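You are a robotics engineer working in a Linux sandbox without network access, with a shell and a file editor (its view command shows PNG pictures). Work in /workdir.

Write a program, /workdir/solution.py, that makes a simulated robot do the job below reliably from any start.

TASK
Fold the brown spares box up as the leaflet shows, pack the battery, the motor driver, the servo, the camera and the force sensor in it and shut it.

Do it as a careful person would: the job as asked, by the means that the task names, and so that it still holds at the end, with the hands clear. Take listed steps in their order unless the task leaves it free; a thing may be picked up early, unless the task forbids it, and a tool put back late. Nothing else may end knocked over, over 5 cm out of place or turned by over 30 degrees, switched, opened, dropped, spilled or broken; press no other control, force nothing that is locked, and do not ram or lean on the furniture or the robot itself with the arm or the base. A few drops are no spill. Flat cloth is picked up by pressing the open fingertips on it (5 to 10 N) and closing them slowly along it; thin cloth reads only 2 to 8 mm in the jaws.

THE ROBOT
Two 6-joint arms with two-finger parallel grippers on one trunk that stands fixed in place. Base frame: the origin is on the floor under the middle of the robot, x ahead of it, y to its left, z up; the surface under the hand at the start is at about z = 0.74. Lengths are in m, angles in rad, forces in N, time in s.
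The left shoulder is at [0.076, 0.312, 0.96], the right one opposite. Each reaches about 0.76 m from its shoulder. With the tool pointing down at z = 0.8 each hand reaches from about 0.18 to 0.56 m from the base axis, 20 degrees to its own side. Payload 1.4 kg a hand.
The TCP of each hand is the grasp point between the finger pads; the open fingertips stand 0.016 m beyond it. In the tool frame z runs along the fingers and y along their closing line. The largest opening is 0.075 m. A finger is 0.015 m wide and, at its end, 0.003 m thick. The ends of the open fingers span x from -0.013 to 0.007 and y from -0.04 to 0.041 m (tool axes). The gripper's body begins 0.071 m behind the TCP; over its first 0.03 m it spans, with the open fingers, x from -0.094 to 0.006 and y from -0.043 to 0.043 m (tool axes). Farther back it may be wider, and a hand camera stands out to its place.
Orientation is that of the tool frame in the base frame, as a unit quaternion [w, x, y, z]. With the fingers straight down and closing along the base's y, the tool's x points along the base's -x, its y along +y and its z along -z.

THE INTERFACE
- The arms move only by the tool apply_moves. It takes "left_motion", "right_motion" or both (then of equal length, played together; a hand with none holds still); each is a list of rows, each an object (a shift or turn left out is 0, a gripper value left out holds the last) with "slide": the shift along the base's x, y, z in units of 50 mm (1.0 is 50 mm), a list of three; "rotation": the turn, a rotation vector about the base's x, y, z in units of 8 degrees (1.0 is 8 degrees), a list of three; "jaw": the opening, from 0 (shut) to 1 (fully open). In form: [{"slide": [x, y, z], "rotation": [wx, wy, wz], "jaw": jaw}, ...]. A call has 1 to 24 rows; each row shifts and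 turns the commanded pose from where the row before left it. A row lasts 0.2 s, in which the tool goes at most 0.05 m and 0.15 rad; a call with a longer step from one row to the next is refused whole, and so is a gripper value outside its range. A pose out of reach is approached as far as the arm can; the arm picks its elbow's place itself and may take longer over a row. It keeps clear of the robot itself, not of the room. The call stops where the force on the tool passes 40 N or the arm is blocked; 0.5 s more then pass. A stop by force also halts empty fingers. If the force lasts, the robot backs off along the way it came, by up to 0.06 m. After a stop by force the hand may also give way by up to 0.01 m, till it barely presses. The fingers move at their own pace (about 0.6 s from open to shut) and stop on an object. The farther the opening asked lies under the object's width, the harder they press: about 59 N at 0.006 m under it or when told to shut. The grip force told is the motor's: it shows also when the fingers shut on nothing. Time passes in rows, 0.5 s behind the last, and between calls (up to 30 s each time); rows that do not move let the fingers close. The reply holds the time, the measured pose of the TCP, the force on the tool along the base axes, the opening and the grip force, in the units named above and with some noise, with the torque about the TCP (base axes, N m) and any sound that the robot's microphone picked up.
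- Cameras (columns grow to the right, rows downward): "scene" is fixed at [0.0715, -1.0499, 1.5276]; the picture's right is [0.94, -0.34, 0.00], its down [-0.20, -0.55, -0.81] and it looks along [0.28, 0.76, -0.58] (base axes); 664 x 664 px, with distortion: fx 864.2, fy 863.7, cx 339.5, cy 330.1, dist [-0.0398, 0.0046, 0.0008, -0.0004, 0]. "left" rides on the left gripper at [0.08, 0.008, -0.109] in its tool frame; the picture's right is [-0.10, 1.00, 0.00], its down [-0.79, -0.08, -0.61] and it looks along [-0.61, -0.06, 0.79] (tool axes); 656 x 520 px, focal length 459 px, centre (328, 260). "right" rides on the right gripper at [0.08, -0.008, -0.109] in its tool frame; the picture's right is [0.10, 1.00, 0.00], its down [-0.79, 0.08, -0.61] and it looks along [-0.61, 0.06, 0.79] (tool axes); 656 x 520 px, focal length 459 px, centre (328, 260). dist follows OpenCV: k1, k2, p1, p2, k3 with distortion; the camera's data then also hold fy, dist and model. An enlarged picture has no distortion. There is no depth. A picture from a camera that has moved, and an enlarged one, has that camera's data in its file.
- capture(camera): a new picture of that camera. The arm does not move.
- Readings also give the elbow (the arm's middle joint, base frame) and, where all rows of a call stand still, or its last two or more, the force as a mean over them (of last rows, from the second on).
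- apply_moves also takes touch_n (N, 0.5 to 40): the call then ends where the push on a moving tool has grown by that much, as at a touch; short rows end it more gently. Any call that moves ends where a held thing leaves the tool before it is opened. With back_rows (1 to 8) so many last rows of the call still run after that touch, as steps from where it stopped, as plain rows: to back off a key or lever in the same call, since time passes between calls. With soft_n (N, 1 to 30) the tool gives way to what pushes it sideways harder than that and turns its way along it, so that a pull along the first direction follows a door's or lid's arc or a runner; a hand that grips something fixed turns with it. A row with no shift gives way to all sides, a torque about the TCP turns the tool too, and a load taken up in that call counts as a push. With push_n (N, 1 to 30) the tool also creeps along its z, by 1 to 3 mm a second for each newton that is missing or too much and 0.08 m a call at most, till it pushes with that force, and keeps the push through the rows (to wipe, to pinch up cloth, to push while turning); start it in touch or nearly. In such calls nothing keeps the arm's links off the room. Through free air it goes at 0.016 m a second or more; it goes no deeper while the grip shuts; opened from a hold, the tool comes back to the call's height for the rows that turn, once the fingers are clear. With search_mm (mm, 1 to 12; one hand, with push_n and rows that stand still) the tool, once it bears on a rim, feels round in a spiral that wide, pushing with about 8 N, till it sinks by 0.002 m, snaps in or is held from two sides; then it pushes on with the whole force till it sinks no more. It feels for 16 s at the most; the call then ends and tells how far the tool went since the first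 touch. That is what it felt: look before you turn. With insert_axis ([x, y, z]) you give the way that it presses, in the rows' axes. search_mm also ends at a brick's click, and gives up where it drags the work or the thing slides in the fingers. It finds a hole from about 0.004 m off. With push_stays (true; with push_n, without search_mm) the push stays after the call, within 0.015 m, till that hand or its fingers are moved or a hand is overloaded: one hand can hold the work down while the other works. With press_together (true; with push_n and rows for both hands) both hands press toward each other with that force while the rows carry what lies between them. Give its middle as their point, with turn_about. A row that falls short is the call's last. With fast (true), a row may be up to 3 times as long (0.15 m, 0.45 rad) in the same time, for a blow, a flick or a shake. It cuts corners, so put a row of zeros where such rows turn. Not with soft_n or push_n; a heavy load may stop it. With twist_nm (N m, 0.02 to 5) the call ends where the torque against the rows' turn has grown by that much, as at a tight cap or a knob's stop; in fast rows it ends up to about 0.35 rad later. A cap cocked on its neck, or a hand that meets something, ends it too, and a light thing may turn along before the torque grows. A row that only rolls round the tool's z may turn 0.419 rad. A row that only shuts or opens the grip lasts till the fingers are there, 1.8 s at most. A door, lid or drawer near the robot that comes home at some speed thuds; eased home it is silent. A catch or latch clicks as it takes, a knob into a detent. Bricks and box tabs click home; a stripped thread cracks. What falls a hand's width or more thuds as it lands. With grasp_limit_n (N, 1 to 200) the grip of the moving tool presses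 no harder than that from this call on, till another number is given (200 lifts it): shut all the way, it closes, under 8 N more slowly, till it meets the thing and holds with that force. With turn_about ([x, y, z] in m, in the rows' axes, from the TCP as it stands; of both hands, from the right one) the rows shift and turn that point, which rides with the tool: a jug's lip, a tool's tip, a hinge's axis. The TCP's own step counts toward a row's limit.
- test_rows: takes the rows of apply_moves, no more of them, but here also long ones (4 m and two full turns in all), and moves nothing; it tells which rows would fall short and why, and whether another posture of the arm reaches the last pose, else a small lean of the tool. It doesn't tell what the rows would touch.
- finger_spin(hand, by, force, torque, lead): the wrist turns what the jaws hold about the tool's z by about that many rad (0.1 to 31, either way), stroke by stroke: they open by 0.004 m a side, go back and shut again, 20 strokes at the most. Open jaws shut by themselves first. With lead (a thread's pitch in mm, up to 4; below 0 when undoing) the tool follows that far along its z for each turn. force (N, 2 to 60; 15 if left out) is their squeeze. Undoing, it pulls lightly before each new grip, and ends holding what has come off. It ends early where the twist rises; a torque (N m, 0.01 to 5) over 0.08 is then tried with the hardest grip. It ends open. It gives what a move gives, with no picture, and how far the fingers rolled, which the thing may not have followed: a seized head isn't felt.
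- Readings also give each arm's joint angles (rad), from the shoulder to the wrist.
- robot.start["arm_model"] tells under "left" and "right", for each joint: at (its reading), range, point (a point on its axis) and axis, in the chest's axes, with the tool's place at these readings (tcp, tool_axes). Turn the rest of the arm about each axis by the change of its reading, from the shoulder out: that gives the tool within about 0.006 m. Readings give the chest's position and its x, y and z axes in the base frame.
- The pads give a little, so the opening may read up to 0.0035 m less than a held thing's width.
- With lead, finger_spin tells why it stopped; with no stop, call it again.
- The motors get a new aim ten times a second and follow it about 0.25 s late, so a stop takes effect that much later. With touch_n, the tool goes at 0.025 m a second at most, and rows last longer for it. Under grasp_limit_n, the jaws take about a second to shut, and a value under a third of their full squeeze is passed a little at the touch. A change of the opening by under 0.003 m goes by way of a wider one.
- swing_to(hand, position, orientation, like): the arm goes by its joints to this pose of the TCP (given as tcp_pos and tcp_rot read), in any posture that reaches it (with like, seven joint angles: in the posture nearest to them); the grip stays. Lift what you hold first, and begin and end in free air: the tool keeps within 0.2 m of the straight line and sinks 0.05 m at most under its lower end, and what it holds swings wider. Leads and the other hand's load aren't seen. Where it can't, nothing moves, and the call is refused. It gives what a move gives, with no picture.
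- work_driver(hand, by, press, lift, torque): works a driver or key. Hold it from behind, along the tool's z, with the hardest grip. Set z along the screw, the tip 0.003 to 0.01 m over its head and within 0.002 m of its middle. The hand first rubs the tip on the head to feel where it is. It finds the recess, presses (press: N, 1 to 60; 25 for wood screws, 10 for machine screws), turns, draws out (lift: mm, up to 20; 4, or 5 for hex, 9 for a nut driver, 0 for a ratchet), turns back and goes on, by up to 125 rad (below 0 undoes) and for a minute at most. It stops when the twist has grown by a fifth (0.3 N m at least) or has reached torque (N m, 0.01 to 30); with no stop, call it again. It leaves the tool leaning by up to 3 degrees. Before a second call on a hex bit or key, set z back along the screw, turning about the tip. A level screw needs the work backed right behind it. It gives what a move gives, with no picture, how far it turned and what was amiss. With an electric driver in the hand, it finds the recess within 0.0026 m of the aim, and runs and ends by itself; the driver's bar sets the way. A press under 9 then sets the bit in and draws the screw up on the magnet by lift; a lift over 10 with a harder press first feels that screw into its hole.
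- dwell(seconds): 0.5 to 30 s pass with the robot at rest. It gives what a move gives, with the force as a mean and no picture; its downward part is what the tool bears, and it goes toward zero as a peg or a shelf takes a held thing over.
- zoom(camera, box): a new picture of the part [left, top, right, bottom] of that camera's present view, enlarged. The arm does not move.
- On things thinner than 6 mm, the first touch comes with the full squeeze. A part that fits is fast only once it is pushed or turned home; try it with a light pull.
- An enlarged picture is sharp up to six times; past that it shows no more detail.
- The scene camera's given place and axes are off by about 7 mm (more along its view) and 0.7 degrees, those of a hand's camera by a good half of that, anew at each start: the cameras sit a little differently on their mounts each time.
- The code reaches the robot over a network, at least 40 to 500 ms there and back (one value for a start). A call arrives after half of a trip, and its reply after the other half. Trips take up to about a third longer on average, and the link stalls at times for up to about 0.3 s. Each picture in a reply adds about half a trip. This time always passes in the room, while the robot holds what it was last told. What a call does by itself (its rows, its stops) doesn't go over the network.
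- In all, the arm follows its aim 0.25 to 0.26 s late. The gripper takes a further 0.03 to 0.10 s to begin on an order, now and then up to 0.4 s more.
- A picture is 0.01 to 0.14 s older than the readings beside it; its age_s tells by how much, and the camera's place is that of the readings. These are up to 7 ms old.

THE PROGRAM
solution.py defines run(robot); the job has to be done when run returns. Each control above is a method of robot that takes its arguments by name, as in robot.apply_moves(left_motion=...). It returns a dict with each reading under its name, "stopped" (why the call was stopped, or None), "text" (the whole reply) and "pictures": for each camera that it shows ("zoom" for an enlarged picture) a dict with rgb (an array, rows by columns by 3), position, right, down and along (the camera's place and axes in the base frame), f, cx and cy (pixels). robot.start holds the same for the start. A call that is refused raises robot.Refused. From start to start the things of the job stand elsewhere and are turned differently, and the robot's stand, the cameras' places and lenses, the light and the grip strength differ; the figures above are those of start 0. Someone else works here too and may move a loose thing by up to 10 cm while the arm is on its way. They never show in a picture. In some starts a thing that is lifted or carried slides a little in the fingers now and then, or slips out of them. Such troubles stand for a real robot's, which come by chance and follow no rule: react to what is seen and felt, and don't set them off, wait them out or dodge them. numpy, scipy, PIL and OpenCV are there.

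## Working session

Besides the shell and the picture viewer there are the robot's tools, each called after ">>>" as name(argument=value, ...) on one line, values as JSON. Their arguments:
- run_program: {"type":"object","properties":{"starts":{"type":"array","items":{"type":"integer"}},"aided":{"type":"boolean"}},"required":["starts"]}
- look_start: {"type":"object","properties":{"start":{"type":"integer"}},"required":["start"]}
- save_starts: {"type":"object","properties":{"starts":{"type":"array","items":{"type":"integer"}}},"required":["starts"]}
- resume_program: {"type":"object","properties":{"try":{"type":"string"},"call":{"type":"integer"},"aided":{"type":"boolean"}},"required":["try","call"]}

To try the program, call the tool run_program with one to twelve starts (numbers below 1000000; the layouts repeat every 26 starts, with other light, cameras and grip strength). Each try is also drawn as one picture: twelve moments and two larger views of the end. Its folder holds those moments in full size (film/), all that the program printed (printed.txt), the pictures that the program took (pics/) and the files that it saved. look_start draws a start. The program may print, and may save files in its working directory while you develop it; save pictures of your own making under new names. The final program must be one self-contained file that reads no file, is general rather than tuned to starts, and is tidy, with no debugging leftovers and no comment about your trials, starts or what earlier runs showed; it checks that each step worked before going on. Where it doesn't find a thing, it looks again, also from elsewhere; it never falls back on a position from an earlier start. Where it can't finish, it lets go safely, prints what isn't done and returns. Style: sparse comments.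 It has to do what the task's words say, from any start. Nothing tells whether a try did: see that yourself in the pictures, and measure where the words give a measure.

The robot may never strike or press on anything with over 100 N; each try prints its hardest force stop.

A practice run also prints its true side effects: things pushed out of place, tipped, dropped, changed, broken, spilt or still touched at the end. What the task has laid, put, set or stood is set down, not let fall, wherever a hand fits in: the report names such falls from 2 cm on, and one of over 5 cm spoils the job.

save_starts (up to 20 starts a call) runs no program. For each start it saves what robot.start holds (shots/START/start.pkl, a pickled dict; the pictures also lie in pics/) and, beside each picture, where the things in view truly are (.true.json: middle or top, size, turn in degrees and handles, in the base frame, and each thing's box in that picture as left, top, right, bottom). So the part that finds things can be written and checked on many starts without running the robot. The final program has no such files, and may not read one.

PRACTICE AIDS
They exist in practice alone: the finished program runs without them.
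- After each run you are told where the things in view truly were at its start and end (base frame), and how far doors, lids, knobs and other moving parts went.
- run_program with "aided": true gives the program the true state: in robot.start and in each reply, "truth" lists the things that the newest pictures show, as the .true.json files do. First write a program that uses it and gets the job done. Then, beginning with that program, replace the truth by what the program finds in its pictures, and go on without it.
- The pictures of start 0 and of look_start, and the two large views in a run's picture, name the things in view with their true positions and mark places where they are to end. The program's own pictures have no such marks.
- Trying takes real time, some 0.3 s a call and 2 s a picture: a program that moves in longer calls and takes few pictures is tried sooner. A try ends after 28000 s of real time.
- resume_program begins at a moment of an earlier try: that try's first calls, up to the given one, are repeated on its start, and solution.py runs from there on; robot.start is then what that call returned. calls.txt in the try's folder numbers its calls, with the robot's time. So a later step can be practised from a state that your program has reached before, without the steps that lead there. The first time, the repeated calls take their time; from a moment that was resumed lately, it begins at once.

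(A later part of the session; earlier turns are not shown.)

```bash
cd /workdir && ls && cat src/g_fold.py && cat exp/f6.py exp/rec.py
```

```text
__pycache__
exp
lg
mk
pics
py
runs
shots
solution.py
src
start0
tools
v
# Folding.

FRONT = ("front wall", "wall top", "inner wall")


class Stance:
    """A hand with its jaws across a crease. Places are in mm in the crease's frame; a positive lean is inward."""

    def __init__(self, box, arm, name, along, flip, sway):
        self.box, self.arm, self.name, self.along = box, arm, name, -along * np.sign(flip)
        self.grip = rx(sway) @ rz(flip) @ DOWN
        self.cost = 0.25 * abs(sway) + 0.06 * abs(along)
        self.renew()

    def renew(self):
        self.hinge = self.box.hinge(self.name)
        return self

    def at(self, x, z, lean, beside=0.0):
        return self.hinge @ mm(x, self.along, z) @ ry(-lean) @ mm(beside) @ self.grip


class Folder(Bench):
    def nearer(self, end):
        """The hand on the side of the lid (1) or of the front wall (-1)."""
        return self.left if end * self.box.pose[1, 1] > 0 else self.right

    def stances(self, name, arms, sways):
        places = (14,) if name in FRONT else (0, -25, 25) if "wing" in name else (0, -25, 25, -50, 50)
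        stances = [Stance(self.box, arm, name, *rest) for arm in arms for rest in itertools.product(places, (90, -90), sways)]
        return sorted(stances, key=lambda stance: stance.cost)

    def bear(self, arm, newtons):
        """Presses down until the reading shows about that force."""
        (arm if arm.push.any() else arm.press(0.6 * newtons)).go()
        for _ in range(4):
            lack = newtons - arm.force[2]
            if -7 < lack < 4:
                break
            more = np.clip(0.7 * lack - arm.push[2], 0.3 * newtons, 1.5 * newtons) / -arm.push[2]
            arm.to(arm.goal, speed=0.05, push=more * arm.push).go()

    def standing(self):
        cloud = self.box.cloud()
        return np.r_[cloud[cloud[:, 2] > TABLE + 0.008], [(0, 0, 0)]]

    def hold_for(self, worker, ways, spots):
        """Pins the blank with the other hand at one of the spots and returns which way then suits the worker."""
        holder, standing, swept, holds = self.rig.other(worker), self.standing(), [], []
        for number, (cost, opening, way) in enumerate(ways):
            if len(swept) < 12 and all(self.possible(worker, pose, opening, other=False) for pose in way):
                swept.append((cost, np.concatenate([worker.balls(worker.believed(pose), opening) for pose in way]), number))
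        for (cost, x, y), yaw, lean in itertools.product(spots, range(0, 360, 30), (0, -15, 15, -30, 30)):
            place = mm(x, y, 3) @ rz(yaw) @ ry(lean) @ DOWN
            pose = self.box.pose @ place
            if all(self.possible(holder, mm(z=z) @ pose, 85, False, standing) for z in (0, 40)):
                holds.append((cost + 0.2 * abs(lean), holder.balls(holder.believed(pose), 75), place))
        if holder.push.any():
            holds.append((-25, holder.balls(holder.believed(holder.goal), 75), None))
        if not swept or not holds:
            raise OutOfReach("the hands cannot both reach the blank")
        (_, one, number), (_, two, place) = min(itertools.product(swept, holds), key=lambda pair: (
            pair[0][0] + pair[1][0] + 2000 * max(0, 0.038 - apart(pair[0][1], pair[1][1]))))
        print('hold', len(swept), len(holds), f'{apart(one, two):.3f}', ways[number][0], place is None)
        if place is not None:
            self.let_go(worker)
            self.let_go(holder)
            self.confirm(self.travel(holder.jaw(75), mm(z=40) @ self.box.pose @ place))
            self.bear(holder.land(self.box.pose @ place), 22)
        return number

    def drag(self, goal):
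        """Slides the blank toward the goal under lightly pressed fingertips."""
        box, standing = self.box, self.standing()
        for arm in self.arms:
            self.let_go(arm)
        grips = sorted((100 * (1 - share) + abs(lean) + 0.1 * np.hypot(x, y - 60), share, x, y, yaw, lean) for share, x, y, yaw, lean
                       in itertools.product((1, 0.5), (0, -45, 45), (0, 60, 120, 200), range(0, 360, 30), (0, -15, 15, -30, 30)))
        for (_, share, x, y, yaw, lean), arm in itertools.product(grips, self.arms):
            grip, end = mm(x, y, 3) @ rz(yaw) @ ry(lean) @ DOWN, blend(box.pose, goal, share)
            poses = [mm(z=z) @ pose @ grip for pose in (box.pose, end) for z in (0, 40)]
            if all(arm.slack(pose) > 6 and self.possible(arm, pose, 75) for pose in poses):
                if self.possible(arm, poses[0], 85, cloud=standing):
                    break
        else:
            raise Failed("the blank is out of reach")
        self.park(self.rig.other(arm)).go()
        self.confirm(self.travel(arm.jaw(75), poses[1]))
        arm.land(box.pose @ grip).press(7).go()
        held, aim, pull = inv(box.pose) @ arm.pose, end @ grip, np.zeros(3)
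        self.lost = True
        for _ in range(3):
            off = gap(box.pose @ grip, end @ grip)
            if np.linalg.norm(off[:2]) > 0.005 or abs(off[5]) > 0.04:
                pull += 200 * off[:3] / max(1, np.linalg.norm(off[:3]) / 0.012)
                arm.to(aim, speed=0.08, push=pull + (0, 0, -7)).go()
                now = arm.pose @ inv(held)
                box.pose = on_table(*now[:2, 3], heading(now))
                aim = nudged(aim, gap(box.pose, end) * (0, 0, 0, 0, 0, 0.8))
        lifted = self.within_reach(arm, mm(z=90) @ box.pose @ grip)
        self.look(arm.to(box.pose @ grip).to(lifted), 0.03, 8)

    def solo(self, name, approach, leaning, leans, opening):
        """For work with one hand: the stance that gets farthest through the leans, and the last lean that it reaches."""
        for arm in self.arms:
            self.let_go(arm)
        best = (-np.inf, None, None)
        for stance in self.stances(name, self.arms, (0, -8, 8, -16, 16)):
            arm = stance.arm
            if best[0] < leans[-1] + 3 - stance.cost and all(self.possible(arm, stance.at(*place), opening) for place in approach):
                reached = list(itertools.takewhile(lambda lean: self.possible(arm, stance.at(*leaning(lean)), opening), leans))
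                if reached:
                    ease = min(15, *(arm.slack(stance.at(*place)) for place in (*approach, leaning(reached[-1])))) / 5
                    best = max(best, (reached[-1] - stance.cost + ease, stance, reached[-1]), key=lambda entry: entry[0])
        _, stance, lean = best
        if stance is None:
            raise OutOfReach(f"the {name} is out of reach")
        print('solo', name, stance.arm.name, stance.along, stance.cost, lean)
        self.confirm(self.travel(stance.arm.jaw(75), stance.at(*approach[0]), stance.at(*leaning(lean))))
        return stance.arm, stance.renew(), lean

    def pry(self, name):
        """Lifts a flat panel's edge: one finger holds the blank down, the other bites the edge, the hand rolls."""
        width = PANELS[name].width
        arm, stance, lean = self.solo(name, [(width - 32, 28, -4)], lambda lean: (width - 70, 1.5, lean, 36), range(2, 39, 4), 75)
        self.bear(arm.land(stance.at(width - 32, 0.5, -3.5)), 25)
        arm.jaw(width + 4).step(stance.at(width - 32, 0, -2)).wait(2).go(grasp_limit_n=15)
        heel, behind = width - 32 - arm.width / 2, arm.width - width
        for roll in np.linspace(0, lean, 7)[1:]:
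            span = np.sqrt(width ** 2 - (behind * sind(roll)) ** 2) + behind * cosd(roll)
            arm.step(stance.at(heel, 1 - roll / 9, roll, span / 2)).jaw(width - 10)
        self.box.expect(name, 16, 6)
        arm.wait(2).go()
        arm.press(10).jaw(75).to(stance.at(heel, 1, lean / 2, 37.5), push=arm.push)
        self.look(arm.to(stance.at(width - 32, 35, 0)).go(grasp_limit_n=200), 0.02, 5)

    @staticmethod
    def scoop(stance, x, z, depth):
        """Brings the outer fingertip under a raised edge and shuts the jaws over it."""
        arm = stance.arm.land(stance.at(x + 5 - depth * sind(8), z - depth, -8, -22))
        return arm.to(stance.at(x - depth * sind(8), z - depth, -8, -8), speed=0.12).jaw(0, 1)

    def bend(self, name):
        """Shuts the jaws on a pried panel so that it stands between them, and folds it over with the wrist."""
        box, width = self.box, PANELS[name].width

        def edge():
            return width * cosd(box.angle[name]) + 7 * (box.angle[name] > 35), width * sind(box.angle[name])

        def holding(angle, radius=width - 18):
            return radius * cosd(angle), radius * sind(angle), angle - 90

        x, z = edge()
        arm, stance, lean = self.solo(name, [(x + 5, z + 20, -8, -37), (x + 5, 0, -8, -22)], lambda lean: holding(90 + lean), range(5, 36, 5), 40)
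        x, z = edge()
        depth = min(z, 18)
        rising = [stance.at((width - depth / sind(a) / 2) * cosd(a), width * sind(a) - depth, 0) for a in (45, 60, 75) if a > box.angle[name]]
        over = [stance.at(*holding(90 + lean * share, width - depth)) for share in (0, 0.5, 1)]
        box.expect(name, 55, 10)
        arm.jaw(45).to(stance.at(x + 5, z + 12, -8, -22))
        self.scoop(stance, x, z, depth).to(*rising, over[0], speed=0.06, push=(0, 0, -3)).go()
        arm.to(*over[1:], speed=0.06, push=arm.push).wait(2).go()
        arm.to(over[0], stance.at(*holding(82, width - depth)), push=(0, 0, -3)).jaw(4, 1).jaw(8, 1).jaw(12, 1).jaw(75, 2)
        self.look(arm.to(self.within_reach(arm, stance.at(8, width + 35, 0))), 0.025, 6)

    def crease(self, name, angle, seconds):
        """Pins the blank with one finger, draws the other over the standing panel and leans on it with that one."""
        box, width, ears = self.box, PANELS[name].width, [ear for ear in NAMES if PANELS[ear].parent == name]
        heel = min(4 - width, width * cosd(min(box.angle[name], 80)) - 70)
        most = atand((width - 10) * sind(135), (width - 10) * cosd(135) - heel)
        angle = 140 if ears and heel > -54 else angle
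        arm, stance, lean = self.solo(name, [(heel + 4, width + 16, 6, 37.5)], lambda lean: (heel, 1.5, lean, 37 - lean / 2),
                                      np.linspace(12, min(most, 36), 7), 70)

        def astride(opening, roll):
            arm.jaw(opening).step(stance.at(heel, 1.5, roll, opening / 2))

        first, last = (-heel * sind(a) / sind(a - lean) for a in (130, angle))
        self.bear(arm.to(stance.at(heel + 4, 20, 6, 37.5)).land(stance.at(heel, 1.5, 6, 37.5)), 20)
        box.expect(name, 0.56 * angle, 10)
        for ear in ears:
            box.expect(ear, -8, 8)
        for opening, roll in zip(np.linspace(70, first, 8), np.arange(12, 60, 5)):
            astride(opening, min(roll, lean))
        with contextlib.suppress(Stopped):
            arm.go()
            if ears and angle > 140:
                self.bear(arm.to(arm.goal, speed=0.04, push=arm.push - 4 * stance.hinge[:3, 0]), 31)
            for opening in np.linspace(first, last, 2 + int((first - last) / 6))[1:]:
                astride(opening, lean)
                arm.go(carrying=True)
            self.rig.rest(seconds)
        print('held', self.rig.robot.news(), heel, lean)
        arm.press(12)
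        for opening, roll in zip(np.linspace(last, 90, 6)[1:], np.linspace(lean, 4, 5)):
            astride(min(opening, 75), roll)
        self.look(arm.to(stance.at(heel + 8, 15, 2, 37.5), self.within_reach(arm, stance.at(0, width + 35, 0))), 0.025, 6)

    def fold_ear(self, name, stop):
        """Takes the ear loosely between the fingers and turns it in with the wrist."""
        box, end, start = self.box, 1 if "back" in name else -1, self.box.angle[name]
        arm = self.nearer(end)

        def way(ahead, short, flip, sway):
            poses = []
            for angle, lead in [(start, ahead), *((angle, 0) for angle in np.linspace(start + 30, stop - short, 6))]:
                now, aimed = (box.frame(name, {name: a}) @ PANELS[name].hinge for a in (angle, angle + lead))
                over = rx(-90 if now[2, 1] > 0 else 90) @ mm(28 if flip == 0 else 36, 0, 4) @ ry(sway) @ rz(flip) @ DOWN
                poses.append(frame((aimed @ over)[:3, :3], (now @ over)[:3, 3]))
            return [mm(z=30) @ poses[0], *poses]

        styles = sorted((0.3 * ahead + 0.5 * short + 0.3 * abs(sway), ahead, short, flip, sway)
                        for ahead, short, flip, sway in itertools.product((0, 25), (0, 20), (0, 180), (0, -12, 12, -24, 24)))
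        spots = [(0.05 * y, x, -end * y) for x in (-35, 0, 35) for y in (30, 115, 160)]
        style = styles[self.hold_for(arm, [(style[0], 15, way(*style[1:])) for style in styles], spots)]
        hover, low, *turning = way(*style[1:])
        self.travel(arm.jaw(34), hover)
        box.expect(name, 68, 8)
        arm.to(low, speed=0.12).jaw(5, 1).to(*turning).wait(6).go()
        arm.to(*turning[-2:2:-1]).jaw(20).to(self.within_reach(arm, mm(z=45) @ turning[3]))

    def roll_front(self):
        """Sweeps the front wall up and the inner wall over the ears with the back of one finger."""
        box, arm = self.box, self.nearer(-1)

        def spot(angles, radius, off=0):
            a = np.cumsum(angles)
            return (48, 6.9, radius) @ cosd(a) + off * sind(a[2]), (48, 6.9, radius) @ sind(a) - off * cosd(a[2])

        stances = self.stances("front wall", [arm], (0, -10, 10))
        places = ((100, 0, -42), (-20, 70, -30, 25), (-20, 45, 0), (-5, 15, 12))
        ways = [(stance.cost, 42, [stance.at(*place) for place in places]) for stance in stances]
        stance = stances[self.hold_for(arm, ways, [(abs(x) / 5 + y / 4, x, y) for x in (-30, 0, 30) for y in (42, 55)])]
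        x, z = spot([box.angle[name] for name in FRONT], 46)
        self.confirm(self.travel(arm.jaw(75), stance.renew().at(x - 25, z + 40, -20)))
        stance.renew()
        now = [box.angle[name] for name in FRONT]
        for name, angle in zip(FRONT, (45, 40, 40)):
            box.expect(name, angle, 10)
        x, z = spot(now, 46)
        start = (x + 5, max(z - 14, -0.5)) if sum(now) < 67 else spot(now, 34, 12)
        arm.jaw(0).to(stance.at(start[0] + 8, max(z, start[1]) + 15, -42)).land(stance.at(*start, -42)).go()
        for angles in [now] * (sum(now) < 40) + [(0, 25, 20), (8, 38, 24)]:
            x, z = spot(np.maximum(angles, now), 46)
            if now[0] < 20:
                arm.to(stance.at(x - 9, max(z - 14, 0), -42), speed=0.05).go()
        for angles in np.maximum([(30, 34, 20), (55, 34, 20), (76, 35, 21), (86, 42, 26), (87, 52, 32)], now):
            opening = np.clip(angles[0] - 20, 0, 50)
            push = 1.5 * (cosd(angles[0]) * stance.hinge[:3, 2] - sind(angles[0]) * stance.hinge[:3, 0])
            arm.jaw(opening).to(stance.at(*spot(angles, 34, 3), -42 + opening / 4, opening / 2), speed=0.06, push=push).go()
        self.tuck_front(stance)

    def tuck_front(self, stance):
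        """Works the inner wall down over the ears, easing off to let them slip forward, until the tabs click home."""
        box, arm, clicks, outward = self.box, stance.arm, self.rig.clicks, stance.hinge[:3, 0]
        arm.jaw(42).to(stance.at(3, 40, -22, -21), speed=0.05, push=-outward).go()
        last = np.inf
        for _ in range(14):
            z = (inv(stance.hinge) @ arm.pose)[2, 3] * 1000
            dip = np.degrees(np.arcsin(np.clip((51 - z) / 36, -1, 1)))
            if dip > 35:
                break
            if z > last - 1:
                arm.jaw(42).to(stance.at(3, 42, -28, -21), speed=0.08, push=-2 * outward).go()
                last = np.inf
            else:
                opening, last = 9 + 34 * cosd(dip + 14), z
                arm.jaw(opening).to(stance.at(3, min(z - 11, 40), 0, -opening / 2), speed=0.04, push=(0, 0, -5)).go()
        else:
            raise Stopped("the inner wall sticks on the ears")
        arm.jaw(22).to(stance.at(0, 20, 3, -11), speed=0.03, push=(0, 0, -3)).go()
        arm.jaw(0).to(stance.at(-8.5, 15, 6, 6), speed=0.03).wait(3).go(grasp_limit_n=15)
        for lean, force in ((10, 20), (10, 200), (17, 200), (24, 200)):
            if self.rig.clicks == clicks:
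                arm.to(stance.at(-8, 12, lean, (5 + 20 * sind(lean)) / cosd(lean)), push=(0, 0, -8)).go(grasp_limit_n=force)
        if self.rig.clicks > clicks:
            for name in (*FRONT, "left front ear", "right front ear", "left side", "right side"):
                box.expect(name, 90, 2)
        arm.jaw(40).to(stance.at(-3.5, 24, 0))
        self.look(arm.to(self.within_reach(arm, stance.at(0, 95, 0))).jaw(75, 1).go(grasp_limit_n=200))

    def insist(self, complaint, done, step, tries=5, settled=True):
        """Repeats a step, with the blank at its working place, until it has worked."""
        for attempt in range(tries):
            try:
                if done():
                    return
                if settled:
                    self.settle()
                step(attempt)
            except Stopped:
                self.back_off()
            except OutOfReach:
                self.drag(shift(-0.01 * (attempt % 3)) @ self.site)
        if not done():
            raise Failed(complaint)

    def settle(self):
        def placed():
            self.measured()
            off = gap(self.box.pose, self.site)
            return abs(off[0]) < 0.028 and abs(off[1]) < 0.035 and abs(off[5]) < 0.15

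        self.insist("the blank would not slide into place", placed, lambda attempt: self.drag(self.site), 8, False)

    def raise_panel(self, name):
        def step(attempt):
            self.insist(f"the {name} would not lift", lambda: PANELS[name].width * sind(min(self.measured(name), 90)) > 10.5,
                        lambda attempt: self.pry(name), tries=8)
            self.bend(name)

        self.insist(f"the {name} would not rise", lambda: self.measured(name) > 42, step)

    def stand_up(self, name, least, angle):
        self.raise_panel(name)
        self.insist(f"the {name} would not stay up", lambda: self.measured(name) > least,
                    lambda attempt: self.crease(name, angle + attempt, 2 + attempt))

    def fold_tray(self):
        for name in ("right side", "left side"):
            self.stand_up(name, 71, 140)
        for name in ("left front ear", "right front ear", "right back ear", "left back ear"):
            self.insist(f"the {name} would not stay in", lambda: self.box.angle[name] > 55 and self.measured(name) > 55,
                        lambda attempt: self.fold_ear(name, 145))
        self.raise_panel("inner wall")
        self.insist("the inner wall's tabs would not go home", lambda: self.measured("front wall") > 82, lambda attempt: self.roll_front(), tries=2)

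    def fold_lid(self):
        for name in ("left wing", "right wing"):
            self.stand_up(name, 85, 152)
        self.stand_up("flap", 70, 140)


def run(robot):
    b=resumed(robot);b.box.angle['wall top']=0;b.box.doubt['wall top']=0.1;b.box.expect('inner wall',16,6);b.look(b.left);b.site=on_table(0.378,0.02,0)
    try:
        b.roll_front()
        b.let_go(b.left)
    except Failed as e: print('FAILED',e)
    b.scene()


import pickle as _pk, builtins as _bi, traceback as _tb
np.set_printoptions(precision=2,suppress=True,linewidth=200)
_LOG=open('log.txt','w')
def print(*a,**k):
    _bi.print(*a,**k,file=_LOG); _LOG.flush()
def _f(v): return ','.join(f'{x:.0f}' for x in v)
def _tn(n): return n[17:].replace('lid wing','wing').replace('lid flap','flap')
def _ab(n): return n if ' ' not in n else ''.join(w[0] for w in n.split())
class Rec:
    def __init__(s,robot):
        s._r=robot; s.start=robot.start; s.Refused=robot.Refused; s.log=[]; s.n=0; s.ang={}; s.shown={}; s.box=None; s._add('start',{},robot.start)
    def _add(s,name,kw,r):
        d={k:v for k,v in r.items() if k!='pictures'}
        d['pictures']={c:{k:v for k,v in p.items() if k!='rgb'} for c,p in r.get('pictures',{}).items()}
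        s.log.append((name,kw,d)); s.reply=r
        s.fresh=[_tn(t['name']) for t in r.get('truth',[])]
        for t in r.get('truth',[]):
            if 'now' in t and t['name'].startswith('brown'): s.ang[_tn(t['name'])]=t['now']
            if t['name']=='brown spares box': s.box=t
        if name in('apply_moves','dwell'):
            ex=[l for l in r['text'].split('\n') if not l.startswith(('left_','right_','chest','t:','left joints','right joints','stops so far'))]
            if ex: print('   !!',s.n,ex)
    def news(s):
        o=[f"box {_f(np.r_[np.array(s.box['centre'][:2])*1e3,s.box['yaw']])}"+(f"/tilt{s.box['tilt']}" if s.box['tilt'] else '')] if s.box else []
        for k,v in s.ang.items():
            if abs(v-s.shown.get(k,0))>0.9: s.shown[k]=v;o.append(f'{_ab(k)}={v:.0f}')
        return ' '.join(o)
    def __getattr__(s,name):
        f=getattr(s._r,name)
        def g(**kw):
            r=f(**kw); s.n+=1; s._add(name,kw,r); return r
        return g
_play=Rig.play
def _p(s,**k):
    arms=[a for a in s.arms if a.rows]
    try: _play(s,**k)
    finally:
        B=inv(_BOX[0].pose) if _BOX else np.eye(4)
        print(f"#{s.robot.n} t{s.readings['t']:.0f}",*[f"{a.name[0]} {_f((B@a.goal)[:3,3]*1e3)} d {_f((B@a.pose-B@a.goal)[:3,3]*1e3)} F {_f(B[:3,:3]@a.force)} w{a.width:.1f}"+(f' LIM{a.slack(a.goal):.0f}' if a.slack(a.goal)<0 else '') for a in arms],'|',s.robot.news())
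        if _BENCH:
            f=_io.BytesIO();_P(f).dump(_BENCH[0]);_STATES[s.robot.n]=f.getvalue()
Rig.play=_p
import io as _io, base64 as _b64
_STATES={};_BENCH=[]
class _P(_pk.Pickler):
    def persistent_id(s,o):
        if isinstance(o,Rec): return 'robot'
        if isinstance(o,type) and globals().get(o.__name__) is o and o.__module__==Rig.__module__: return o.__name__
class _U(_pk.Unpickler):
    def persistent_load(s,k): return _ROB[0] if k=='robot' else globals()[k]
_binit=Bench.__init__
def _bi2(s,r): _binit(s,r);_BENCH[:]=[s]
Bench.__init__=_bi2
def resumed(robot):
    b=_U(_io.BytesIO(_b64.b64decode(_STATE))).load();_BENCH[:]=[b];_BOX[:]=[b.box];robot.n=_CALL;b.rig.readings=dict(robot.start)
    return b
_FITS=[];_BOX=[];_ROB=[]
_fit=Box.fit
def _ft(s,view,*a,**k):
    un=[n for n in NAMES if s.doubt[n]>2.5]; p0=view.pose
    pre=(s.pose,dict(s.angle),dict(s.doubt))
    due,found=_fit(s,view,*a,**k);_BOX[:]=[s];R=_ROB[0]
    if len(a)<3:
        _FITS.append(dict(n=R.n,i=len(R.log)-1,pre=pre,cam0=p0,args=a,post=(s.pose,dict(s.angle),dict(s.doubt)),cam=view.pose,free=np.packbits(view.free),truth=dict(R.ang),fresh=R.fresh,box=R.box))
    if len(a)<3: print(f"  #{R.n} fit {found.sum():.0f}/{due.sum():.0f} box {_f(s.pose[:2,3]*1e3)},{heading(s.pose):.1f} cam {_f(gap(p0,view.pose)*1e3)}",*[f"{_ab(n)}={s.angle[n]:.0f}~{s.doubt[n]:.0f}"+(f"({R.ang[n]:.0f})" if n in R.fresh else '') for n in NAMES[1:] if n in un or n in R.fresh and abs(s.angle[n]-R.ang[n])>4])
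    return due,found
Box.fit=_ft
_run=run
def run(robot):
    R=Rec(robot);_ROB[:]=[R]
    try: _run(R)
    except Exception:
        print(_tb.format_exc())
    finally: _pk.dump(R.log,open('log.pkl','wb'));_pk.dump(_STATES,open('states.pkl','wb'));_pk.dump(_FITS,open('fits.pkl','wb'))
```

```bash
cd /workdir && cat src/a_geom.py src/d_arm.py
```

```text
"""Folds the brown spares box, packs the five parts in it and shuts it."""
import contextlib
import itertools
import re

import cv2
import numpy as np
from scipy.optimize import least_squares

TABLE = 0.74
CARD = 0.003
ROW = 0.2


class Failed(Exception):
    pass


# Frames: 4 x 4 matrices, angles in degrees, mm() takes millimetres.

def unit(v):
    v = np.asarray(v, float)
    return v / (np.linalg.norm(v, axis=-1, keepdims=True) + 1e-12)


def dot(a, b):
    return np.sum(a * b, axis=-1)


def sind(deg):
    return np.sin(np.radians(deg))


def cosd(deg):
    return np.cos(np.radians(deg))


def atand(y, x):
    return np.degrees(np.arctan2(y, x))


def wrap(deg, period=360):
    return (deg + period / 2) % period - period / 2


def expm(w):
    return cv2.Rodrigues(np.array(w, float))[0]


def logm(R):
    v = np.array([R[2, 1] - R[1, 2], R[0, 2] - R[2, 0], R[1, 0] - R[0, 1]]) / 2
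    s, c = np.linalg.norm(v), (np.trace(R) - 1) / 2
    if s < 1e-6:
        return v if c > 0 else cv2.Rodrigues(np.ascontiguousarray(R))[0].ravel()
    return v * np.arctan2(s, c) / s


def frame(R=None, p=(0, 0, 0)):
    T = np.eye(4)
    if R is not None:
        T[:3, :3] = R
    T[:3, 3] = p
    return T


def shift(x=0.0, y=0.0, z=0.0):
    return frame(None, (x, y, z))


def mm(x=0.0, y=0.0, z=0.0):
    return frame(None, (x / 1000, y / 1000, z / 1000))


def turn(axis, deg):
    c, s = cosd(deg), sind(deg)
    i, j = (axis + 1) % 3, (axis + 2) % 3
    T = np.eye(4)
    T[i, i], T[i, j], T[j, i], T[j, j] = c, -s, s, c
    return T


def rx(deg):
    return turn(0, deg)


def ry(deg):
    return turn(1, deg)


def rz(deg):
    return turn(2, deg)


def inv(T):
    return frame(T[:3, :3].T, -T[:3, :3].T @ T[:3, 3])


def apply(T, points):
    return np.asarray(points, float) @ T[:3, :3].T + T[:3, 3]


def gap(A, B):
    return np.r_[B[:3, 3] - A[:3, 3], logm(B[:3, :3] @ A[:3, :3].T)]


def nudged(T, step):
    return frame(expm(step[3:]) @ T[:3, :3], T[:3, 3] + step[:3])


def blend(A, B, s):
    return nudged(A, s * gap(A, B))


def heading(T):
    return atand(T[1, 0], T[0, 0])


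def on_table(x, y, yaw=0.0):
    return shift(x, y, TABLE) @ rz(yaw)


# The arms. Poses are those of the fingertips' middle, with the tool's axes.

DOWN = ry(180)
TIP = mm(z=16)
LOW = np.array([-148, -88, 28, -88, -88, -118])
HIGH = np.array([148, 118, 175, 88, 88, 118])
STIFFNESS = np.array([250, 230, 190, 19, 19, 11])
SAG = np.array([0.04, 0.1, 0.3])
# Spread of the errors: joint zeros, shoulder place, camera place and turn, sag.
SPREAD = np.r_[[2.0] * 6, [0.008] * 3, [0.004] * 3, [0.008] * 3, 0.7 * SAG]
# Balls (x, y, z, radius) that cover a finger and the rest of the hand.
FINGER_BALLS = np.array([(0, 2, -6, 6), (2, 4, -16, 7), (-9, 2, -16, 6), (0, 6, -30, 9), (-16, 2, -30, 7), (-2, 9, -46, 12),
                         (-24, 3, -46, 9), (-4, 11, -68, 15), (-32, 6, -68, 14)])
HAND_BALLS = np.array([(-20, 25, -105, 25), (-20, -25, -105, 25), (-68, 25, -105, 25), (-68, -25, -105, 25),
                       (-44, 0, -145, 33), (-44, 0, -185, 38), (40, 0, -130, 10), (88, 0, -135, 18)])


class Stopped(Failed):
    pass


class OutOfReach(Failed):
    pass


def links(side, q):
    shoulder = shift(0.06, 0.3 * side, 0.96) @ rz(q[0]) @ shift(0.02) @ ry(q[1])
    elbow = shoulder @ shift(z=0.264) @ ry(q[2] - 90)
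    wrist = elbow @ shift(0.245, 0, 0.06) @ ry(q[3])
    cross = wrist @ shift(0.074) @ rz(-q[4])
    return np.array([shoulder, elbow, wrist, cross, cross @ rx(q[5]) @ shift(0.1663, 0, -0.044) @ ry(90)])


def joints(side, tcp):
    w = apply(tcp, (-0.044, 0, -0.1663)) - (0.06, 0.3 * side, 0.96)
    q0 = atand(w[1], w[0])
    local = rz(-q0) @ tcp
    z = local[:3, 2]
    pitch, q4 = atand(-z[2], z[0]), -atand(z[1], np.hypot(z[0], z[2]))
    y = (rz(q4) @ ry(-pitch) @ local)[:3, 1]
    r, h = np.hypot(w[0], w[1]) - 0.02 - 0.074 * cosd(pitch), w[2] + 0.074 * sind(pitch)
    a, b, d = 0.264, np.hypot(0.245, 0.06), np.hypot(r, h)
    q1 = atand(r, h) - np.degrees(np.arccos(np.clip((a * a + d * d - b * b) / (2 * a * d), -1, 1)))
    bend = np.degrees(np.arccos(np.clip((d * d - a * a - b * b) / (2 * a * b), -1, 1)))
    q2 = bend + atand(0.06, 0.245)
    return np.array([q0, q1, q2, pitch - q1 - q2 + 90, q4, atand(y[2], y[1])])


def sag_torques(side, q):
    r = links(side, np.r_[0, q[1:]])[:, 0, 3]
    places = np.array([(r[0] + r[1]) / 2, (r[1] + r[2]) / 2, r[3] + 0.45 * (r[3] - r[2])])
    return np.array([np.array([12.8, 8.8, 13.9])[i:] @ (places[i:] - r[i]) for i in range(3)])


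def apart(balls, others):
    distance = np.linalg.norm(balls[:, None, :3] - others[None, :, :3], axis=2)
    return (distance - balls[:, None, 3] - others[None, :, 3]).min()


class Arm:
    def __init__(self, rig, name):
        self.rig, self.name, self.side = rig, name, 1 if name == "left" else -1
        self.errors, self.bias = np.zeros(len(SPREAD)), np.zeros(3)
        self.mount = inv(self.read()) @ View(rig.robot.start["pictures"][name]).pose
        self.opening = min(75.0, self.width)
        self.restart()

    def restart(self):
        self.sent, self.goal, self.push, self.rows = self.read(), self.pose, np.zeros(3), []

    def resync(self):
        """At rest in free air the reading tells where the command stands, which a stop may have shifted."""
        lag = np.linalg.norm(gap(self.sent, self.read()) * (1, 1, 1, 0.1, 0.1, 0.1))
        if not self.push.any() and np.linalg.norm(self.force) < 12:
            self.sent = blend(self.sent, self.read(), 1 if lag > 0.009 else 0.15)

    def read(self):
        w, *v = self.rig.readings[f"{self.name}_tcp_rot"]
        return frame(expm(unit(v) * 2 * np.arctan2(np.linalg.norm(v), w)), self.rig.readings[f"{self.name}_tcp_pos"])

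    @property
    def pose(self):
        return shift(*self.bias) @ self.true(self.read(), self.errors)

    @property
    def width(self):
        return self.rig.readings[f"{self.name}_grip_width"] * 1000

    @property
    def force(self):
        return np.array(self.rig.readings[f"{self.name}_ft_force"])

    def drift(self, q, errors):
        return errors[:6] + np.r_[0, (SAG + errors[15:]) * sag_torques(self.side, q), 0, 0]

    def true(self, tcp, errors):
        q = joints(self.side, tcp)
        return shift(*errors[6:9]) @ links(self.side, q + self.drift(q, errors))[-1] @ TIP

    def camera(self, errors):
        return inv(TIP) @ nudged(self.mount, errors[9:15])

    def posture(self, pose):
        q = joints(self.side, shift(*-self.errors[6:9] - self.bias) @ pose @ inv(TIP))
        return q - self.drift(q, self.errors)

    def placed(self, q):
        return shift(*self.errors[6:9] + self.bias) @ links(self.side, q + self.drift(q, self.errors))[-1] @ TIP

    def believed(self, pose):
        return links(self.side, self.posture(pose))[-1] @ TIP

    def slack(self, pose):
        q = self.posture(pose)
        return min((q - LOW).min(), (HIGH - q).min(), (q[2] - LOW[2] - 5) / 2)

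    def balls(self, pose, opening=None):
        finger = FINGER_BALLS + (0, (self.opening if opening is None else opening) / 2, 0, 0)
        hand = np.r_[finger, finger * (1, -1, 1, 1), HAND_BALLS] / 1000
        _, elbow, wrist, _, _ = links(self.side, joints(self.side, pose @ inv(TIP)))
        forearm = np.r_[np.linspace(wrist[:3, 3], elbow[:3, 3], 5), [apply(wrist, (0.07, 0, 0.06))]]
        return np.r_[np.c_[apply(pose, hand[:, :3]), hand[:, 3]], np.c_[forearm, [0.042] * 6]]

    def order(self, pose, push):
        """The command that takes the tip to the pose and makes the soft joints push there."""
        q = self.posture(pose)
        if push.any():
            tips = np.array([(links(self.side, q + step)[-1] @ TIP)[:3, 3] for step in np.r_[[[0] * 6], np.eye(6) / 100]])
            q = q + np.degrees((tips[1:] - tips[0]) / np.radians(0.01) @ push / STIFFNESS)
        q[1] -= max(0, LOW[2] - q[2]) / 2
        return links(self.side, np.clip(q, LOW, HIGH))[-1]

    def to(self, *poses, speed=0.17, push=(0, 0, 0)):
        """Queues an eased motion through the poses; the push (N) builds up on the way to the first."""
        poses = [self.goal, *poses]
        pushes = np.r_[[self.push], np.broadcast_to(push, (len(poses) - 1, 3))]
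        steps = np.array([gap(a, b) for a, b in zip(poses, poses[1:])])
        changes = [steps[:, :3] / speed, steps[:, 3:] / 0.66, np.diff(pushes, axis=0) / 60]
        times = np.r_[0, np.cumsum(np.linalg.norm(changes, axis=2).max(0) + 1e-6)]
        pace = np.convolve(np.ones(int(np.ceil(times[-1] / ROW))), np.ones(1 + int(speed / 0.05)))
        for place in np.interp(np.cumsum(pace) / pace.sum() * times[-1], times, np.arange(len(poses))):
            i = min(int(place), len(steps) - 1)
            s = place - i
            self.rows.append((nudged(poses[i], s * steps[i]), (1 - s) * pushes[i] + s * pushes[i + 1], self.opening))
        self.goal, self.push = poses[-1], pushes[-1]
        return self

    def step(self, pose):
        self.goal = pose
        return self.wait(1)

    def land(self, pose):
        return self.to(mm(z=8) @ pose, speed=0.14).to(pose, speed=0.021)

    def press(self, newtons):
        return self.to(self.goal, speed=0.05, push=(0, 0, -newtons))

    def jaw(self, opening, rows=0):
        self.opening = float(np.clip(opening, 0, 75))
        return self.wait(rows)

    def wait(self, rows):
        self.rows += [(self.goal, self.push, self.opening)] * rows
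        return self

    def go(self, **options):
        self.rig.play(**options)
        return self

    def take(self, count):
        rows = []
        for pose, push, opening in self.rows[:count]:
            step = gap(self.sent, self.order(pose, push))
            step /= max(1, np.linalg.norm(step[:3]) / 0.049, np.linalg.norm(step[3:]) / 0.148)
            self.sent = nudged(self.sent, step)
            rows.append({"slide": (step[:3] / 0.05).tolist(), "rotation": (np.degrees(step[3:]) / 8).tolist(), "jaw": opening / 75})
        return rows

    def view(self):
        view = View(self.rig.robot.capture(camera=self.name)["pictures"][self.name])
        view.arm, view.tcp, view.opening = self, view.pose @ inv(self.mount), self.width
        self.aim(view)
        mate = self.rig.other(self)
        view.hide(mate.balls(mate.pose))
        return view

    def aim(self, view):
        tip = self.true(view.tcp, self.errors)
        view.pose = tip @ self.camera(self.errors)
        view.hide_hand(tip, view.opening)

    def trust(self, view):
        """Takes over where the fitted view says the tip is."""
        bias = gap(self.true(view.tcp, self.errors), view.pose @ inv(self.camera(self.errors)))[:3]
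        self.goal, self.bias = shift(*bias - self.bias) @ self.goal, bias

    def tip_pixels(self, view, errors):
        tips = apply(inv(self.camera(errors)), [(0.006, s * (view.opening / 2000 + 0.0019), 0) for s in (-1, 1)])
        return view.centre + view.focal * tips[:, :2] / tips[:, 2:]


class Rig:
    def __init__(self, robot):
        self.robot, self.readings, self.clicks = robot, {}, 0
        self.note(robot.start)
        self.left, self.right = self.arms = Arm(self, "left"), Arm(self, "right")

    def other(self, arm):
        return self.left if arm is self.right else self.right

    def note(self, reply):
        self.readings.update(reply, pictures=None)
        self.clicks += "click" in reply.get("text", "")

    def play(self, carrying=False, **options):
        """Runs what both arms have queued. Card easing in the jaws stops a call, too, but not the motion."""
        arms = [arm for arm in self.arms if arm.rows or arm.push.any()]
        left = max((len(arm.rows) for arm in arms), default=0)
        for arm in arms:
            arm.wait(left - len(arm.rows))
        while left:
            count = int(np.ceil(left / np.ceil(left / 24)))
            reply = self.robot.apply_moves(**{f"{arm.name}_motion": arm.take(count) for arm in arms}, **options)
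            self.note(reply)
            trouble = reply["stopped"] or "hand out of reach" in reply["text"] and "an arm fell short"
            eased = re.search(r"row (\d+).*held thing left", reply["text"])
            if trouble and (carrying or not eased):
                for arm in self.arms:
                    arm.restart()
                raise Stopped(trouble)
            count = max(1, int(eased[1])) if eased else count
            left -= count
            for arm in self.arms:
                arm.rows, arm.sent = arm.rows[count:], arm.read() if eased else arm.sent

    def rest(self, seconds):
        self.note(self.robot.dwell(seconds=seconds))

    def calibrate(self, groups):
        """Fits the arms' errors to groups of (box pose, fitted views) and returns the corrected box poses."""
        size = len(SPREAD)
        noise = np.diag(np.r_[[0.0006] * 3, [0.002] * 3] ** 2)
        whiten = {view: np.linalg.inv(np.linalg.cholesky(view.covariance[:6, :6] + noise)) for _, views in groups for view in views}

        def corrected(x):
            return [shift(*move[:2] / 20) @ pose @ rz(10 * move[2]) for (pose, _), move in zip(groups, x[2 * size:].reshape(-1, 3))]

        def misses(x):
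            errors = dict(zip(self.arms, x[:2 * size].reshape(2, -1) * SPREAD))
            result = []
            for (_, views), pose in zip(groups, corrected(x)):
                for view in views:
                    arm = view.arm
                    camera = arm.true(view.tcp, errors[arm]) @ arm.camera(errors[arm])
                    result += [*whiten[view] @ gap(camera, pose @ view.in_box)]
                    for seen, due in zip(view.tips, arm.tip_pixels(view, errors[arm])):
                        result += [] if seen is None else [*(seen - due) / 0.7]
            return np.r_[x, 2.5 * np.arcsinh(np.array(result) / 2.5)]

        guess = np.r_[self.left.errors / SPREAD, self.right.errors / SPREAD, np.zeros(3 * len(groups))]
        x = least_squares(misses, guess, method="lm", ftol=1e-3).x
        for arm, errors in zip(self.arms, x[:2 * size].reshape(2, -1) * SPREAD):
            arm.errors, arm.bias = errors, np.zeros(3)
            arm.goal = arm.true(arm.sent, errors)
        return corrected(x)
```

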